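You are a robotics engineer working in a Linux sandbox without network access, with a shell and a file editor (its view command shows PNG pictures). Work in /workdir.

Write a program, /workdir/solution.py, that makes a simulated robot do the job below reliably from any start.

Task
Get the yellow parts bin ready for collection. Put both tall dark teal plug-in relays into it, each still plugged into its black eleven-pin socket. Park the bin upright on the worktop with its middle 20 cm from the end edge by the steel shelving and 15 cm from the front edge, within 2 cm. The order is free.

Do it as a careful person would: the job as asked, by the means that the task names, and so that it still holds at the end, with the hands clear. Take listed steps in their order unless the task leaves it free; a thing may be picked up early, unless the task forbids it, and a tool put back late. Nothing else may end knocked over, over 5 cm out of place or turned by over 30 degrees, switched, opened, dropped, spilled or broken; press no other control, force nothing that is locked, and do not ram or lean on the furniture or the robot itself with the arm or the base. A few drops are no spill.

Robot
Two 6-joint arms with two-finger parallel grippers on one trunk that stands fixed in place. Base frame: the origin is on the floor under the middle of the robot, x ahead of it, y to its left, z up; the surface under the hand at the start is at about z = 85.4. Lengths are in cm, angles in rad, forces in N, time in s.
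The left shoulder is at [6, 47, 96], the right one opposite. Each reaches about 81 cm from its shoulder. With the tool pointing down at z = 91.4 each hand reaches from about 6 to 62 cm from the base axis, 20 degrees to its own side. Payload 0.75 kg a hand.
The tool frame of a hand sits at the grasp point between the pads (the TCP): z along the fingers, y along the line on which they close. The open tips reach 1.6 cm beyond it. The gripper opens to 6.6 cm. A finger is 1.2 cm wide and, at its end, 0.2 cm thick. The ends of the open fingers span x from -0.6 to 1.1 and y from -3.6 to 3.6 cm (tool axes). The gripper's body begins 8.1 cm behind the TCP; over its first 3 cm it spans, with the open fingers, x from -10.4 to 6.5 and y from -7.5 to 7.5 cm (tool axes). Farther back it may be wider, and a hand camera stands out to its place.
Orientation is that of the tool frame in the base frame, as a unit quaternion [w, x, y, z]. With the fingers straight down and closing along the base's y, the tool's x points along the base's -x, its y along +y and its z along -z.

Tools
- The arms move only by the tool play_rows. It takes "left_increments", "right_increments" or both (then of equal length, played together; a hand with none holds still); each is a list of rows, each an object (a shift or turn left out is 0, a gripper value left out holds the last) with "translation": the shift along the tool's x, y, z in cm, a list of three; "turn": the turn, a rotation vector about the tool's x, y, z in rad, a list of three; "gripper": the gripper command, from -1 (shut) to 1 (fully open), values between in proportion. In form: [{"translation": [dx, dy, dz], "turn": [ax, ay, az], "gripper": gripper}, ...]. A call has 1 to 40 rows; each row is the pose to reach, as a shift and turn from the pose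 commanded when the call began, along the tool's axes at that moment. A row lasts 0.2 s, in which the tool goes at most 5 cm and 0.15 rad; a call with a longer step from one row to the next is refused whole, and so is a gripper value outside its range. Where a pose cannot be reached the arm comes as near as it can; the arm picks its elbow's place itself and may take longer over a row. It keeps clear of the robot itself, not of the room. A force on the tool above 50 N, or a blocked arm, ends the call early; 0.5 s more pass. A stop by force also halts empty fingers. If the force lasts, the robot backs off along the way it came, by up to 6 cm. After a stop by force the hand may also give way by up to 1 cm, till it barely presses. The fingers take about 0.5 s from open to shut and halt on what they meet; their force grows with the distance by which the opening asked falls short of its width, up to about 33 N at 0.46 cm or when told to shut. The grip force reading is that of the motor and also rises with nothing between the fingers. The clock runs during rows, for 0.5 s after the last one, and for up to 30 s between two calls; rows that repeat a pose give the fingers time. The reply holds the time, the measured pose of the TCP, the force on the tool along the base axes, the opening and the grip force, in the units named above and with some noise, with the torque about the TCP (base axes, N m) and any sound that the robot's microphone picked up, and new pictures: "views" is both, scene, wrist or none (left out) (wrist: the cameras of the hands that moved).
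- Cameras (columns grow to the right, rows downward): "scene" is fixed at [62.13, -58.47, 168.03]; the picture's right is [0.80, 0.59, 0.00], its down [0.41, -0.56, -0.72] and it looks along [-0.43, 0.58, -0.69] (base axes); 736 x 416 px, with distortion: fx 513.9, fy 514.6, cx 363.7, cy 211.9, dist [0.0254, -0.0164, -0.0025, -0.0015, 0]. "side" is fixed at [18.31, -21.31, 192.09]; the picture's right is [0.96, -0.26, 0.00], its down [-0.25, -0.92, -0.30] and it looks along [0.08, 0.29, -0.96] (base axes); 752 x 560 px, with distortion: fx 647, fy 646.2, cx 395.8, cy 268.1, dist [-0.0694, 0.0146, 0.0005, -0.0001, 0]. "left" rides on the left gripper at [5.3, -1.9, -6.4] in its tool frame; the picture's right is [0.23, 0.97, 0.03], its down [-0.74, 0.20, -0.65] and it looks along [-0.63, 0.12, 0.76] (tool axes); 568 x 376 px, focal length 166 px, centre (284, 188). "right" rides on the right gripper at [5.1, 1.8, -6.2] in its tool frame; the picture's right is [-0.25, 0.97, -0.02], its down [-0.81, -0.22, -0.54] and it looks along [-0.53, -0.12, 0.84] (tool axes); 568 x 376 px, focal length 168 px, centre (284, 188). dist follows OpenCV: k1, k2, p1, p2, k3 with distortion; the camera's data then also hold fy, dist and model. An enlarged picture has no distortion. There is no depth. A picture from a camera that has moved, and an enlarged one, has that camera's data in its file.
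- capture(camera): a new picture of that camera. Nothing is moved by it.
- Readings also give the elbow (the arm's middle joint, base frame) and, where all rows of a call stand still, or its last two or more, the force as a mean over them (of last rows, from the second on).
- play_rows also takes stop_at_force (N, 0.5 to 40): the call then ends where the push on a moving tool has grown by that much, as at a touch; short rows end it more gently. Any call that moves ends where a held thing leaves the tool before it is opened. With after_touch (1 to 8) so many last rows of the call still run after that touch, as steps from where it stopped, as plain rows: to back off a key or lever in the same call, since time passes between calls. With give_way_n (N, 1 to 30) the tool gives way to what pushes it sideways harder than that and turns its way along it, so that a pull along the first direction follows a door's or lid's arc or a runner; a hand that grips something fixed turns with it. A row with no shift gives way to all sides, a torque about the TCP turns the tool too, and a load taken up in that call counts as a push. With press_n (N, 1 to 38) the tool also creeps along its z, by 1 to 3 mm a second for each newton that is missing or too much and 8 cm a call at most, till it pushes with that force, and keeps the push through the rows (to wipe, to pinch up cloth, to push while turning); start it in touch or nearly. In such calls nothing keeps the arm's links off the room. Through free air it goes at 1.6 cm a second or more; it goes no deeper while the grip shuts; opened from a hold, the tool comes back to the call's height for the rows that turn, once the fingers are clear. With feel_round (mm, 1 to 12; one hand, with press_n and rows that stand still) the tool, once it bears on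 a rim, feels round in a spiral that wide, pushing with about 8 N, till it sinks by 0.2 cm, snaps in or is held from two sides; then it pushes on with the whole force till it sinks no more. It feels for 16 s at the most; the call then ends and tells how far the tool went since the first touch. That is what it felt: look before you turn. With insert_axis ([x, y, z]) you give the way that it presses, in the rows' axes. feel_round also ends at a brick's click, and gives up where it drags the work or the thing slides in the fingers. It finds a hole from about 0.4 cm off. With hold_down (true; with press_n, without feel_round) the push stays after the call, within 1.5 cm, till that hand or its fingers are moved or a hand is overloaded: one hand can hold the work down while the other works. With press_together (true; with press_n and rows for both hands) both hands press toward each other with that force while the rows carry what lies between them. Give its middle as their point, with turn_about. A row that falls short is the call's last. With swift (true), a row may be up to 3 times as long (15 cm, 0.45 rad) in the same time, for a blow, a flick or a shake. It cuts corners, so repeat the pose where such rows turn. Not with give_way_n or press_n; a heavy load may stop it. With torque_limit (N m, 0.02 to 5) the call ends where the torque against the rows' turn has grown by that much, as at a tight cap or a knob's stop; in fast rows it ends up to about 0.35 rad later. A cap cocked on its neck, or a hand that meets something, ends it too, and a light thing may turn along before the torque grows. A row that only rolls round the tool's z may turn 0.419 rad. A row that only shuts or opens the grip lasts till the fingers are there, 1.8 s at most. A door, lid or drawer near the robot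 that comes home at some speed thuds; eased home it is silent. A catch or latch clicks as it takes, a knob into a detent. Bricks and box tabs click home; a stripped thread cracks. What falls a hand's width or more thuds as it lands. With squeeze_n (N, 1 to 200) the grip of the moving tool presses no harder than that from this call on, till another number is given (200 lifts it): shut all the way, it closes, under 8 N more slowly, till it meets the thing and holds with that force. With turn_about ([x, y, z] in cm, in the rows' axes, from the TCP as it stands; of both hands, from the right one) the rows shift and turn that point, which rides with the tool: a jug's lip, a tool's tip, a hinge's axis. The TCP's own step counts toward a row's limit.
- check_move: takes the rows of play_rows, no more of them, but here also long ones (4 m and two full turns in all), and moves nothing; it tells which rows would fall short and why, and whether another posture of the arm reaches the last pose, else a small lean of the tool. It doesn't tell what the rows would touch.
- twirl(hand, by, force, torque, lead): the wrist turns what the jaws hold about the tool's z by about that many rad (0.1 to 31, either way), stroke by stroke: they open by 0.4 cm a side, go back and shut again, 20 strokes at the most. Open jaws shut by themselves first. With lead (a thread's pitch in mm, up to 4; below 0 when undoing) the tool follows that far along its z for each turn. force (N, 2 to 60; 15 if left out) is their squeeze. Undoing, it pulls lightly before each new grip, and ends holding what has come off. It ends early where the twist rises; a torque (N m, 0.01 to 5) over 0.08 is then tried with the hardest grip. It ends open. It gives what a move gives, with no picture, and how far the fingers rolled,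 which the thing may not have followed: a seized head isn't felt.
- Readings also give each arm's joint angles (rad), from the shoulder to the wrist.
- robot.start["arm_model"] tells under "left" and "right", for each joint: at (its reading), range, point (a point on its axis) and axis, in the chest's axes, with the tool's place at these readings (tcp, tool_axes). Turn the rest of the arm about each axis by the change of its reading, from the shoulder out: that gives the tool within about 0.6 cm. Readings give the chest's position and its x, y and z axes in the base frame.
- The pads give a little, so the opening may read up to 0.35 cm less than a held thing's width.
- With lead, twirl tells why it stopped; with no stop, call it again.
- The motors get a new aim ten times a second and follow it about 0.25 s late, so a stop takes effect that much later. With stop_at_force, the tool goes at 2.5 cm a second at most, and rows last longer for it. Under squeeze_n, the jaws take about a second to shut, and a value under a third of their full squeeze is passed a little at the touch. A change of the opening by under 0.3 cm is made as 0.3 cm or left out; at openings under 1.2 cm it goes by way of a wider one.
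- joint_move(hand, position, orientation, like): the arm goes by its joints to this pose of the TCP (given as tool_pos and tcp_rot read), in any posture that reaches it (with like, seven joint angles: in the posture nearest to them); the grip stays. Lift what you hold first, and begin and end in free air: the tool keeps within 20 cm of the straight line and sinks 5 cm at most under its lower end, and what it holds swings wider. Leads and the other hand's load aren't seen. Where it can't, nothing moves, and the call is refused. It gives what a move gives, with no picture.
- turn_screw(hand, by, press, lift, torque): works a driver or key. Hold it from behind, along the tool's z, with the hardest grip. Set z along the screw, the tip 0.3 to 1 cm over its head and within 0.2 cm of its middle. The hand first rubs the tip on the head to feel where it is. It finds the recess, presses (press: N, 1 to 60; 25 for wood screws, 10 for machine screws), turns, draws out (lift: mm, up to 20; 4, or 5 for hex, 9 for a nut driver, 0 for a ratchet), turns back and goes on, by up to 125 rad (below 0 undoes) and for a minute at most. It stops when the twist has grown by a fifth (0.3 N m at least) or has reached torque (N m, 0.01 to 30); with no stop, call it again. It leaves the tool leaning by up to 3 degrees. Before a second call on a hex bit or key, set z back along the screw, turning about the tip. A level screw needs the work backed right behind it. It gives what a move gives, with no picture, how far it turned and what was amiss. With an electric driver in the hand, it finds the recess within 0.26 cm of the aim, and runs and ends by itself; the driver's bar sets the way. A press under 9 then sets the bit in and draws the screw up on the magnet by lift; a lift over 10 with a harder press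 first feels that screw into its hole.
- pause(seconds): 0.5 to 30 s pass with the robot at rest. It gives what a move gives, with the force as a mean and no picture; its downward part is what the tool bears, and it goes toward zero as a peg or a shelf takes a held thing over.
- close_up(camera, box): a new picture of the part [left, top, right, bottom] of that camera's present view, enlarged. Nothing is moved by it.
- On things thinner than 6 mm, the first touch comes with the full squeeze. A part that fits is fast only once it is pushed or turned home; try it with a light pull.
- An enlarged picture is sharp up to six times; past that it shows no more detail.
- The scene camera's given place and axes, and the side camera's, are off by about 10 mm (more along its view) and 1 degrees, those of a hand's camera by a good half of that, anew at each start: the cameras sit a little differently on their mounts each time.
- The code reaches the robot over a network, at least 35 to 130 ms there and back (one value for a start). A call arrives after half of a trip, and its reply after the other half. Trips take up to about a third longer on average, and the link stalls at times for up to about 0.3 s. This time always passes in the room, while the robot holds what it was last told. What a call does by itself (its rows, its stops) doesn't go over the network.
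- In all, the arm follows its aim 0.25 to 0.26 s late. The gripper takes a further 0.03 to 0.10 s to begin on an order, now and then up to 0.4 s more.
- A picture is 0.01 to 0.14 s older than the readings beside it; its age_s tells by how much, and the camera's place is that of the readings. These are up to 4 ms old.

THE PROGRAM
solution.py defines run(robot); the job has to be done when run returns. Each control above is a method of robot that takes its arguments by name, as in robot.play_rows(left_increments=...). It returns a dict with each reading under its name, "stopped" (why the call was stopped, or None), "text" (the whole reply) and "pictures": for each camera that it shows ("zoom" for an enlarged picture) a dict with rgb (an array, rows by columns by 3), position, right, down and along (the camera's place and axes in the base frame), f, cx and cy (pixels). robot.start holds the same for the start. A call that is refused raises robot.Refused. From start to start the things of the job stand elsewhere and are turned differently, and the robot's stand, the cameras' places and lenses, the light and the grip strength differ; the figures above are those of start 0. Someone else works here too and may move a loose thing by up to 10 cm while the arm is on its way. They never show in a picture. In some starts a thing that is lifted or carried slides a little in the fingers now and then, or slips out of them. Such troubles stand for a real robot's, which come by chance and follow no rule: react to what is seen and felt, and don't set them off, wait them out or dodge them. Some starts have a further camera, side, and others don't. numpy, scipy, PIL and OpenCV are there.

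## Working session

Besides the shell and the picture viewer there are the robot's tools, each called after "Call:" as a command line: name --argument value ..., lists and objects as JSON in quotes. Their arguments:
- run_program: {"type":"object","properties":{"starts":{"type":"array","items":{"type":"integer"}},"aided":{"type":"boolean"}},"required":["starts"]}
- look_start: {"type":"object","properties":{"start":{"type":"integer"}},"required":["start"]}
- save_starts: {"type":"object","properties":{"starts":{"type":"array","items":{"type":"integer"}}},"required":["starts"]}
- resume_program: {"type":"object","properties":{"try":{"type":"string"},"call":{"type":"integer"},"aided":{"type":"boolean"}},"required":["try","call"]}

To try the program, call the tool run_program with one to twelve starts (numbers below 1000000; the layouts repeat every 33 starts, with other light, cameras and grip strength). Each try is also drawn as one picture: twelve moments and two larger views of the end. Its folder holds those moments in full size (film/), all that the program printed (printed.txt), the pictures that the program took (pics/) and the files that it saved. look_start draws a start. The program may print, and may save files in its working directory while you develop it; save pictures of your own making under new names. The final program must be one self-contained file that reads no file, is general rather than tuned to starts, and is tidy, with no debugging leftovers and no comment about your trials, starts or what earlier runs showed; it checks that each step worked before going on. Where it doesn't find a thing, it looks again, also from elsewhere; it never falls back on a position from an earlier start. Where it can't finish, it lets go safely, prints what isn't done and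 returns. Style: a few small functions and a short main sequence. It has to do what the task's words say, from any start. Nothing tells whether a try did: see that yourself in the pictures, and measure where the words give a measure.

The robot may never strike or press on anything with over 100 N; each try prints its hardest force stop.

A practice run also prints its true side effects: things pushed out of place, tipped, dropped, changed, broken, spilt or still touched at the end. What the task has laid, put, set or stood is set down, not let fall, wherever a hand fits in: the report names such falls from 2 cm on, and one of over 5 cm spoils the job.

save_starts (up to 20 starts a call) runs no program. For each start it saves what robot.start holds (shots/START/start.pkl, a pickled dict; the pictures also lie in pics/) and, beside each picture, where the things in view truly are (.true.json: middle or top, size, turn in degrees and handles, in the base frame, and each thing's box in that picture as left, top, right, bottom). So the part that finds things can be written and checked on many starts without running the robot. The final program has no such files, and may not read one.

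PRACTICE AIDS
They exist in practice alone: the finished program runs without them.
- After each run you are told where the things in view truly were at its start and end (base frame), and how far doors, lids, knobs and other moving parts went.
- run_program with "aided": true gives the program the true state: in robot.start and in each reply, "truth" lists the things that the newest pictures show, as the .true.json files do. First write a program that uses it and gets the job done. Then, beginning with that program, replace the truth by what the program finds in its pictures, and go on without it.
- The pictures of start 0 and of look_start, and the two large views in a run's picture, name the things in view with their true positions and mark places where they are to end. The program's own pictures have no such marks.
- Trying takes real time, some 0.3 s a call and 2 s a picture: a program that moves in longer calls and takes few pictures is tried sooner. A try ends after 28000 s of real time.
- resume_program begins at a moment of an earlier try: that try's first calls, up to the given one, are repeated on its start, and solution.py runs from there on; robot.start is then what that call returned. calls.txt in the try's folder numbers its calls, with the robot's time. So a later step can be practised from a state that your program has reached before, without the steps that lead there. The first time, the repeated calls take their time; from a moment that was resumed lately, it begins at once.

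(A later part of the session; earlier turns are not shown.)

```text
truly, at the end (base frame, cm): eleven-pin relay socket middle [44.0, 24.2, 86.0], turned 5.0 degrees; parts bin middle [38.5, 24.2, 90.6], turned -90.0 degrees; eleven-pin relay socket middle [35.0, 24.8, 86.0], turned 5.0 degrees; 0.1-30 s delay dial middle [36.3, -42.8, 96.9], turned to 0.0 degrees (shut -135.0, open 135.0); timer release catch middle [34.2, -42.9, 93.5], turned to -0.0 degrees (shut 0.0, open 16.0); pneumatic timer middle [36.3, -42.8, 94.1], turned -86.0 degrees; 10-180 s delay dial middle [27.8, -40.2, 89.7], turned to -0.0 degrees (shut -135.0, open 135.0); overload stop button middle [37.7, -30.8, 91.0], slid to -0.0 (shut 0.0, open 0.2); overload relay middle [30.2, -33.1, 87.7], turned -90.0 degrees; relay test button middle [35.5, 24.8, 93.0], slid to -0.0 (shut 0.0, open 0.2); pneumatic timer middle [27.8, -40.2, 86.8], turned -90.0 degrees; timer release catch middle [25.7, -40.2, 86.3], turned to -0.0 degrees (shut 0.0, open 16.0); overload relay middle [37.5, -32.4, 87.7], turned -88.0 degrees; teal plug-in relay middle [35.0, 24.7, 89.3], turned 5.0 degrees; control relay middle [36.2, -42.8, 88.1], turned -86.0 degrees; relay test button middle [44.5, 24.1, 93.0], slid to -0.0 (shut 0.0, open 0.2)
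truly, parts that move: 0.1-30 s delay dial turns from -135 (shut) to 135 (open) degrees: 0 at the start, 0 to 0 on the way, 0 at the end; timer release catch turns from 0 (shut) to 16 (open) degrees: -0 at the start, -0 to -0 on the way, -0 at the end; front carton flap turns from 0 (shut) to 128 (open) degrees: 128 at the start, 128 to 128 on the way, 128 at the end; 10-180 s delay dial turns from -135 (shut) to 135 (open) degrees: -0 at the start, -0 to -0 on the way, -0 at the end; contact block plunger slides from 0 (shut) to 3 (open) mm: -0 at the start, -0 to -0 on the way, -0 at the end; label flap turns from 0 (shut) to 100 (open) degrees: -0 at the start, -0 to -0 on the way, -0 at the end; overload stop button slides from 0 (shut) to 2 (open) mm: -0 at the start, -0 to -0 on the way, -0 at the end; relay test button slides from 0 (shut) to 2 (open) mm: -0 at the start, -0 to -0 on the way, -0 at the end

start 23125: the program ran to its end; ended at 254 s after 166 calls; force stops 0; side effects: none; picture: runs/030_start23125/film.png
truly, at the start (base frame, cm): eleven-pin relay socket middle [33.0, -19.3, 86.9], turned -95.0 degrees; parts bin middle [46.2, 7.5, 91.9], turned -94.0 degrees; eleven-pin relay socket middle [32.6, -23.4, 86.9], turned -95.0 degrees; sorting worktop top [54.6, -30.9, 85.7], turned -94.0 degrees; relay test button middle [33.0, -19.8, 93.9], slid to -0.0 (shut 0.0, open 0.2); relay test button middle [32.6, -23.9, 93.9], slid to -0.0 (shut 0.0, open 0.2); teal plug-in relay middle [33.0, -19.3, 90.3], turned -95.0 degrees; teal plug-in relay middle [32.6, -23.4, 90.3], turned -95.0 degrees; overload stop button middle [32.2, -29.1, 92.3], slid to -0.0 (shut 0.0, open 0.2); eight-pin relay socket middle [32.9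, -14.3, 86.9], turned -91.0 degrees; overload stop button middle [39.5, -28.9, 92.3], slid to -0.0 (shut 0.0, open 0.2); relay armature middle [40.5, -17.7, 87.2], slid to -0.0 (shut 0.0, open 0.2); overload relay middle [31.9, -30.7, 89.0], turned -94.0 degrees; eight-pin relay middle [43.2, -17.9, 87.4], turned -94.0 degrees; miniature relay middle [42.2, -14.0, 86.7], turned -94.0 degrees; relay armature middle [40.8, -21.4, 87.2], slid to -0.0 (shut 0.0, open 0.2)
truly, at the end (base frame, cm): eleven-pin relay socket middle [48.6, 26.7, 87.3], turned 0.0 degrees; parts bin middle [43.3, 26.5, 91.9], turned -92.0 degrees; eleven-pin relay socket middle [39.5, 26.7, 87.3], turned 2.0 degrees; sorting worktop top [54.6, -30.9, 85.7], turned -94.0 degrees; 0.1-30 s delay dial middle [37.3, -40.7, 98.2], turned to 0.0 degrees (shut -135.0, open 135.0); overload stop button middle [32.2, -29.1, 92.3], slid to -0.0 (shut 0.0, open 0.2); timer release catch middle [35.2, -40.7, 94.8], turned to -0.0 degrees (shut 0.0, open 16.0); pneumatic timer middle [37.3, -40.7, 95.4], turned -89.0 degrees; 10-180 s delay dial middle [29.5, -39.0, 91.0], turned to -0.0 degrees (shut -135.0, open 135.0); overload relay middle [31.9, -30.7, 89.0], turned -94.0 degrees; overload stop button middle [39.5, -28.9, 92.3], slid to -0.0 (shut 0.0, open 0.2); pneumatic timer middle [29.5, -38.9, 88.2], turned -105.0 degrees; timer release catch middle [27.5, -38.4, 87.6], turned to -0.0 degrees (shut 0.0, open 16.0); relay test button middle [40.0, 26.5, 94.4], slid to -0.0 (shut 0.0, open 0.2); overload relay middle [39.2, -30.5, 89.0], turned -91.0 degrees; control relay middle [37.2, -40.7, 89.4], turned -89.0 degrees
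truly, parts that move: relay test button slides from 0 (shut) to 2 (open) mm: -0 at the start, -0 to -0 on the way, -0 at the end; overload stop button slides from 0 (shut) to 2 (open) mm: -0 at the start, -0 to -0 on the way, -0 at the end; relay armature slides from 0 (shut) to 2 (open) mm: -0 at the start, -0 to -0 on the way, -0 at the end; 0.1-30 s delay dial turns from -135 (shut) to 135 (open) degrees: 0 at the start, 0 to 0 on the way, 0 at the end; timer release catch turns from 0 (shut) to 16 (open) degrees: -0 at the start, -0 to -0 on the way, -0 at the end; 10-180 s delay dial turns from -135 (shut) to 135 (open) degrees: -0 at the start, -0 to -0 on the way, -0 at the end; timer release catch turns from 0 (shut) to 16 (open) degrees: -0 at the start, -0 to -0 on the way, -0 at the end; overload reset button slides from 0 (shut) to 2 (open) mm: -0 at the start, -0 to -0 on the way, -0 at the end

start 23127: the program ran to its end; ended at 255 s after 171 calls; force stops 0; side effects: none; picture: runs/030_start23127/film.png
truly, at the start (base frame, cm): eleven-pin relay socket middle [36.1, -24.1, 87.1], turned -96.0 degrees; parts bin middle [48.2, 6.8, 92.2], turned -96.0 degrees; eleven-pin relay socket middle [35.6, -28.3, 87.1], turned -96.0 degrees; sorting worktop top [57.4, -36.3, 85.9], turned -96.0 degrees; relay test button middle [36.0, -24.6, 94.2], slid to -0.0 (shut 0.0, open 0.2); relay test button middle [35.5, -28.8, 94.2], slid to -0.0 (shut 0.0, open 0.2); teal plug-in relay middle [36.1, -24.1, 90.5], turned -96.0 degrees; teal plug-in relay middle [35.6, -28.3, 90.5], turned -96.0 degrees; eight-pin relay socket middle [36.1, -19.1, 87.1], turned -92.0 degrees; relay armature middle [43.6, -22.7, 87.4], slid to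 -0.0 (shut 0.0, open 0.2); miniature relay middle [46.0, -15.9, 87.0], turned -102.0 degrees; miniature relay middle [45.3, -19.1, 87.0], turned -96.0 degrees; eight-pin relay middle [46.2, -23.0, 87.6], turned -96.0 degrees; relay armature middle [43.8, -26.5, 87.4], slid to -0.0 (shut 0.0, open 0.2); overload relay middle [34.7, -35.5, 89.2], turned -95.0 degrees; eleven-pin relay middle [46.5, -26.6, 87.6], turned -94.0 degrees
truly, at the end (base frame, cm): eleven-pin relay socket middle [53.0, 19.6, 87.5], turned -4.0 degrees; parts bin middle [48.2, 20.2, 92.2], turned -94.0 degrees; eleven-pin relay socket middle [44.2, 20.3, 87.5], turned -4.0 degrees; sorting worktop top [57.4, -36.3, 85.9], turned -96.0 degrees; relay test button middle [44.7, 20.3, 94.5], slid to -0.0 (shut 0.0, open 0.2); overload relay middle [34.7, -35.5, 89.2], turned -95.0 degrees; 10-180 s delay dial middle [31.3, -43.7, 91.2], turned to -0.0 degrees (shut -135.0, open 135.0); 0.1-30 s delay dial middle [39.9, -45.7, 98.5], turned to 0.0 degrees (shut -135.0, open 135.0); timer release catch middle [37.8, -45.7, 95.0], turned to -0.0 degrees (shut 0.0, open 16.0); pneumatic timer middle [39.9, -45.7, 95.6], turned -91.0 degrees; teal plug-in relay middle [44.2, 20.3, 90.9], turned -4.0 degrees; pneumatic timer middle [31.3, -43.7, 88.4], turned -98.0 degrees; timer release catch middle [29.2, -43.4, 87.8], turned to -0.0 degrees (shut 0.0, open 16.0); overload relay middle [41.9, -35.5, 89.2], turned -93.0 degrees; eight-pin relay socket middle [36.1, -19.1, 87.1], turned -92.0 degrees; relay test button middle [53.5, 19.6, 94.5], slid to -0.0 (shut 0.0, open 0.2)
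truly, parts that move: relay test button slides from 0 (shut) to 2 (open) mm: -0 at the start, -0 to -0 on the way, -0 at the end; relay armature slides from 0 (shut) to 2 (open) mm: -0 at the start, -0 to -0 on the way, -0 at the end; 10-180 s delay dial turns from -135 (shut) to 135 (open) degrees: -0 at the start, -0 to -0 on the way, -0 at the end; 0.1-30 s delay dial turns from -135 (shut) to 135 (open) degrees: 0 at the start, 0 to 0 on the way, 0 at the end; timer release catch turns from 0 (shut) to 16 (open) degrees: -0 at the start, -0 to -0 on the way, -0 at the end; timer release catch turns from 0 (shut) to 16 (open) degrees: -0 at the start, -0 to -0 on the way, -0 at the end; overload stop button slides from 0 (shut) to 2 (open) mm: -0 at the start, -0 to -0 on the way, -0 at the end; overload reset button slides from 0 (shut) to 2 (open) mm: -0 at the start, -0 to -0 on the way, -0 at the end

start 23129: the program ran to its end; ended at 252 s after 164 calls; force stops 0; side effects: none; picture: runs/030_start23129/film.png
truly, at the start (base frame, cm): eleven-pin relay socket middle [32.3, -17.9, 87.1], turned -93.0 degrees; parts bin middle [44.4, 6.9, 92.1], turned -93.0 degrees; eleven-pin relay socket middle [32.0, -22.0, 87.1], turned -93.0 degrees; sorting worktop top [54.2, -29.0, 85.9], turned -93.0 degrees; relay test button middle [32.3, -18.4, 94.1], slid to -0.0 (shut 0.0, open 0.2); relay test button middle [31.9, -22.5, 94.1], slid to -0.0 (shut 0.0, open 0.2); teal plug-in relay middle [32.3, -17.9, 90.5], turned -93.0 degrees; teal plug-in relay middle [32.0, -22.0, 90.5], turned -93.0 degrees; eight-pin relay socket middle [32.0, -12.9, 87.1], turned -89.0 degrees; relay armature middle [39.7, -16.1, 87.4], slid to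 -0.0 (shut 0.0, open 0.2); miniature relay middle [41.3, -12.4, 86.9], turned -93.0 degrees; miniature relay middle [41.8, -9.2, 86.9], turned -99.0 degrees; eight-pin relay middle [42.4, -16.3, 87.6], turned -93.0 degrees; relay armature middle [40.2, -19.8, 87.4], slid to -0.0 (shut 0.0, open 0.2); overload relay middle [31.4, -29.3, 89.2], turned -92.0 degrees; eleven-pin relay middle [42.8, -19.9, 87.6], turned -91.0 degrees
truly, at the end (base frame, cm): eleven-pin relay socket middle [46.5, 27.6, 87.5], turned -3.0 degrees; parts bin middle [41.4, 27.6, 92.1], turned -93.0 degrees; eleven-pin relay socket middle [37.6, 28.1, 87.5], turned -2.0 degrees; 0.1-30 s delay dial middle [37.1, -39.2, 98.4], turned to 0.0 degrees (shut -135.0, open 135.0); timer release catch middle [35.0, -39.3, 95.0], turned to -0.0 degrees (shut 0.0, open 16.0); pneumatic timer middle [37.1, -39.2, 95.6], turned -88.0 degrees; 10-180 s delay dial middle [27.3, -39.2, 91.2], turned to -0.0 degrees (shut -135.0, open 135.0); overload relay middle [31.4, -29.3, 89.2], turned -92.0 degrees; pneumatic timer middle [27.3, -39.2, 88.4], turned -94.0 degrees; timer release catch middle [25.2, -39.1, 87.8], turned to -0.0 degrees (shut 0.0, open 16.0); overload relay middle [38.7, -28.9, 89.2], turned -90.0 degrees; relay test button middle [38.1, 28.1, 94.5], slid to -0.0 (shut 0.0, open 0.2); control relay middle [37.0, -39.2, 89.6], turned -88.0 degrees; contact block plunger middle [28.1, -48.6, 89.6], slid to -0.0 (shut 0.0, open 0.3); teal plug-in relay middle [37.6, 28.1, 90.8], turned -1.0 degrees; auxiliary contact block middle [28.1, -47.3, 87.8], turned -93.0 degrees
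truly, parts that move: relay test button slides from 0 (shut) to 2 (open) mm: -0 at the start, -0 to -0 on the way, -0 at the end; relay armature slides from 0 (shut) to 2 (open) mm: -0 at the start, -0 to -0 on the way, -0 at the end; 0.1-30 s delay dial turns from -135 (shut) to 135 (open) degrees: 0 at the start, 0 to 0 on the way, 0 at the end; timer release catch turns from 0 (shut) to 16 (open) degrees: -0 at the start, -0 to -0 on the way, -0 at the end; 10-180 s delay dial turns from -135 (shut) to 135 (open) degrees: -0 at the start, -0 to -0 on the way, -0 at the end; timer release catch turns from 0 (shut) to 16 (open) degrees: -0 at the start, -0 to -0 on the way, -0 at the end; overload stop button slides from 0 (shut) to 2 (open) mm: -0 at the start, -0 to -0 on the way, -0 at the end; overload reset button slides from 0 (shut) to 2 (open) mm: -0 at the start, -0 to -0 on the way, -0 at the end

start 23130: the program ran to its end; ended at 244 s after 163 calls; force stops 0; side effects: none; picture: runs/030_start23130/film.png
truly, at the start (base frame, cm): eleven-pin relay socket middle [28.6, -22.5, 86.4], turned -93.0 degrees; parts bin middle [41.3, 6.5, 91.5], turned -92.0 degrees; eleven-pin relay socket middle [28.3, -26.6, 86.4], turned -93.0 degrees; sorting worktop top [50.5, -33.4, 85.2], turned -92.0 degrees; relay test button middle [28.5, -23.0, 93.5], slid to -0.0 (shut 0.0, open 0.2); relay test button middle [28.3, -27.1, 93.5], slid to -0.0 (shut 0.0, open 0.2); teal plug-in relay middle [28.6, -22.5, 89.8], turned -93.0 degrees; teal plug-in relay middle [28.3, -26.6, 89.8], turned -93.0 degrees; eight-pin relay socket middle [28.3, -17.5, 86.4], turned -89.0 degrees; miniature relay middle [38.0, -13.7, 86.3], turned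 -99.0 degrees; miniature relay middle [37.5, -16.9, 86.3], turned -93.0 degrees; relay armature middle [36.0, -20.6, 86.7], slid to -0.0 (shut 0.0, open 0.2); eight-pin relay middle [38.7, -20.8, 86.9], turned -93.0 degrees; relay armature middle [36.5, -24.3, 86.7], slid to -0.0 (shut 0.0, open 0.2); eleven-pin relay middle [39.1, -24.4, 86.9], turned -90.0 degrees; circuit-board relay middle [44.6, -17.9, 86.6], turned -92.0 degrees
truly, at the end (base frame, cm): eleven-pin relay socket middle [42.0, 22.7, 86.8], turned -3.0 degrees; parts bin middle [37.3, 23.3, 91.5], turned -93.0 degrees; eleven-pin relay socket middle [33.1, 23.8, 86.8], turned -5.0 degrees; sorting worktop top [50.5, -33.4, 85.2], turned -92.0 degrees; 0.1-30 s delay dial middle [33.6, -43.8, 97.8], turned to 0.0 degrees (shut -135.0, open 135.0); timer release catch middle [31.5, -43.8, 94.3], turned to -0.0 degrees (shut 0.0, open 16.0); pneumatic timer middle [33.6, -43.8, 94.9], turned -88.0 degrees; overload relay middle [27.8, -33.9, 88.5], turned -92.0 degrees; 10-180 s delay dial middle [24.3, -44.1, 90.5], turned to -0.0 degrees (shut -135.0, open 135.0); overload relay middle [35.1, -33.5, 88.5], turned -90.0 degrees; pneumatic timer middle [24.3, -44.1, 87.7], turned -102.0 degrees; relay test button middle [33.6, 23.9, 93.9], slid to -0.0 (shut 0.0, open 0.2); relay armature middle [36.1, -28.1, 86.7], slid to -0.0 (shut 0.0, open 0.2); timer release catch middle [22.3, -43.7, 87.1], turned to -0.0 degrees (shut 0.0, open 16.0); control relay middle [33.4, -43.8, 88.9], turned -88.0 degrees; relay armature middle [36.5, -24.3, 86.7], slid to -0.0 (shut 0.0, open 0.2)
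truly, parts that move: relay test button slides from 0 (shut) to 2 (open) mm: -0 at the start, -0 to -0 on the way, -0 at the end; relay armature slides from 0 (shut) to 2 (open) mm: -0 at the start, -0 to -0 on the way, -0 at the end; 0.1-30 s delay dial turns from -135 (shut) to 135 (open) degrees: 0 at the start, 0 to 0 on the way, 0 at the end; timer release catch turns from 0 (shut) to 16 (open) degrees: -0 at the start, -0 to -0 on the way, -0 at the end; 10-180 s delay dial turns from -135 (shut) to 135 (open) degrees: -0 at the start, -0 to -0 on the way, -0 at the end; timer release catch turns from 0 (shut) to 16 (open) degrees: -0 at the start, -0 to -0 on the way, -0 at the end; overload stop button slides from 0 (shut) to 2 (open) mm: -0 at the start, -0 to -0 on the way, -0 at the end; overload reset button slides from 0 (shut) to 2 (open) mm: -0 at the start, -0 to -0 on the way, -0 at the end

start 23132: the program ran to its end; ended at 351 s after 204 calls; force stops 0; side effects: none; picture: runs/030_start23132/film.png
truly, at the start (base frame, cm): eleven-pin relay socket middle [32.5, -18.7, 85.8], turned -85.0 degrees; parts bin middle [38.2, 5.1, 90.9], turned -85.0 degrees; eleven-pin relay socket middle [32.7, -22.9, 85.8], turned -85.0 degrees; sorting worktop top [55.7, -26.8, 84.6], turned -85.0 degrees; relay test button middle [32.5, -19.2, 92.9], slid to -0.0 (shut 0.0, open 0.2); relay test button middle [32.8, -23.4, 92.9], slid to -0.0 (shut 0.0, open 0.2); teal plug-in relay middle [32.5, -18.7, 89.2], turned -85.0 degrees; teal plug-in relay middle [32.7, -22.9, 89.2], turned -85.0 degrees; eight-pin relay socket middle [31.6, -13.8, 85.8], turned -82.0 degrees; overload stop button middle [33.3, -28.6, 91.2], slid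 to -0.0 (shut 0.0, open 0.2); relay armature middle [39.7, -16.0, 86.1], slid to -0.0 (shut 0.0, open 0.2); miniature relay middle [40.7, -12.1, 85.7], turned -85.0 degrees; miniature relay middle [40.8, -8.8, 85.7], turned -91.0 degrees; eight-pin relay middle [42.3, -15.8, 86.3], turned -85.0 degrees; relay armature middle [40.6, -19.6, 86.1], slid to -0.0 (shut 0.0, open 0.2); eleven-pin relay middle [43.2, -19.3, 86.3], turned -83.0 degrees
truly, at the end (base frame, cm): eleven-pin relay socket middle [39.8, 26.9, 86.2], turned 1.0 degrees; parts bin middle [35.2, 27.3, 90.9], turned -87.0 degrees; eleven-pin relay socket middle [30.8, 26.7, 86.2], turned 0.0 degrees; sorting worktop top [55.7, -26.8, 84.6], turned -85.0 degrees; 0.1-30 s delay dial middle [40.2, -39.2, 97.2], turned to 0.0 degrees (shut -135.0, open 135.0); timer release catch middle [38.1, -39.6, 93.7], turned to -0.0 degrees (shut 0.0, open 16.0); 10-180 s delay dial middle [30.6, -40.1, 89.9], turned to -0.0 degrees (shut -135.0, open 135.0); pneumatic timer middle [40.2, -39.2, 94.3], turned -80.0 degrees; overload relay middle [33.2, -30.2, 87.9], turned -85.0 degrees; relay test button middle [31.3, 26.7, 93.2], slid to -0.0 (shut 0.0, open 0.2); overload stop button middle [40.4, -27.2, 91.2], slid to -0.0 (shut 0.0, open 0.2); pneumatic timer middle [30.6, -40.1, 87.1], turned -87.0 degrees; timer release catch middle [28.5, -40.2, 86.5], turned to -0.0 degrees (shut 0.0, open 16.0); teal plug-in relay middle [30.8, 26.7, 89.5], turned 0.0 degrees; overload relay middle [40.3, -28.8, 87.9], turned -82.0 degrees; relay test button middle [40.3, 27.0, 93.2], slid to -0.0 (shut 0.0, open 0.2)
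truly, parts that move: relay test button slides from 0 (shut) to 2 (open) mm: -0 at the start, -0 to -0 on the way, -0 at the end; overload stop button slides from 0 (shut) to 2 (open) mm: -0 at the start, -0 to -0 on the way, -0 at the end; relay armature slides from 0 (shut) to 2 (open) mm: -0 at the start, -0 to -0 on the way, -0 at the end; 0.1-30 s delay dial turns from -135 (shut) to 135 (open) degrees: 0 at the start, 0 to 0 on the way, 0 at the end; timer release catch turns from 0 (shut) to 16 (open) degrees: -0 at the start, -0 to -0 on the way, -0 at the end; 10-180 s delay dial turns from -135 (shut) to 135 (open) degrees: -0 at the start, -0 to -0 on the way, -0 at the end; timer release catch turns from 0 (shut) to 16 (open) degrees: -0 at the start, -0 to -0 on the way, -0 at the end; timer release catch turns from 0 (shut) to 16 (open) degrees: -0 at the start, -0 to -0 on the way, -0 at the end
```

```bash
cd /workdir && cmp solution.py dev/main_v14.py && echo same && python3 dev/goal.py <<'EOF'
23104 30.3 -20.4 30.3 -24.5 52.9 -29.8 36.5 25.4
23113 32.3 -24.9 32.4 -29.1 55.2 -33.5 36.9 20.7
23117 31.8 -21.9 31.9 -26.0 54.7 -30.6 37.0 23.8
23120 32.1 -17.7 32.3 -21.8 55.1 -26.2 36.7 28.3
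23121 39.4 -21.2 39.4 -25.3 62.0 -30.6 46.1 24.6
23122 36.7 -21.9 36.4 -26.0 58.4 -33.3 46.1 22.8
23124 30.7 -21.6 30.5 -25.8 52.9 -31.9 38.5 24.2
23125 33.0 -19.3 32.6 -23.4 54.6 -30.9 43.3 26.5
23127 36.1 -24.1 35.6 -28.3 57.4 -36.3 48.2 20.2
23129 32.3 -17.9 32.0 -22.0 54.2 -29.0 41.4 27.6
23130 28.6 -22.5 28.3 -26.6 50.5 -33.4 37.3 23.3
23132 32.5 -18.7 32.7 -22.9 55.7 -26.8 35.2 27.3
EOF
cat dev/goal.py; ls runs | grep '^030'; for s in 23104 23113 23117 23121 23132; do echo == $s; ls runs/030_start$s; cat runs/030_start$s/printed.txt; done
```

```text
same
23104 goal [36.5 25.1] from front 15.0, from end 19.7, off 0.3
23113 goal [36.7 20.7] from front 15.2, from end 20.0, off 0.2
23117 goal [36.6 23.7] from front 15.4, from end 20.0, off 0.4
23120 goal [36.5 28. ] from front 15.2, from end 19.7, off 0.4
23121 goal [45.6 24.3] from front 15.5, from end 19.7, off 0.6
23122 goal [47.  22.8] from front 14.1, from end 20.1, off 0.9
23124 goal [38.6 23.6] from front 14.9, from end 19.4, off 0.7
23125 goal [43.6 25.3] from front 14.6, from end 18.8, off 1.2
23127 goal [47.9 20.2] from front 15.3, from end 19.9, off 0.3
23129 goal [41.9 26.9] from front 14.4, from end 19.4, off 0.8
23130 goal [37.8 22.4] from front 14.5, from end 19.2, off 1.0
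23132 goal [36. 27.] from front 14.2, from end 19.6, off 0.9
import sys,json,glob,pickle,numpy as np
# usage: start:binx,biny ... ; the goal comes from the saved truth of the same layout
sys.path.insert(0,'dev')
def goal(top,S):
    d=np.mean(S,0)[:2]-top[:2]; a=np.arctan2(d[1],d[0])-np.radians(160.6)
    U=np.array([np.cos(a),np.sin(a)]); V=np.array([-U[1],U[0]]); return top[:2]-15.1*U+55.25*V,U,V
for l in sys.stdin:
    n,*v=l.split(); v=np.array(v,float).reshape(-1,2); g,U,V=goal(v[2],v[:2]); e=v[3]-g
    print(n,'goal',g.round(1),'from front %.1f, from end %.1f, off %.1f'%(15+e@U,20-e@V,np.hypot(*e)))
030_start23104
030_start23113
030_start23117
030_start23120
030_start23121
030_start23122
030_start23124
030_start23125
030_start23127
030_start23129
030_start23130
030_start23132
== 23104
calls.txt
film
film.png
pics
printed.txt
solution.py
== 23113
calls.txt
film
film.png
pics
printed.txt
solution.py
== 23117
calls.txt
film
film.png
pics
printed.txt
solution.py
== 23121
calls.txt
film
film.png
pics
printed.txt
solution.py
== 23132
calls.txt
film
film.png
pics
printed.txt
solution.py
```

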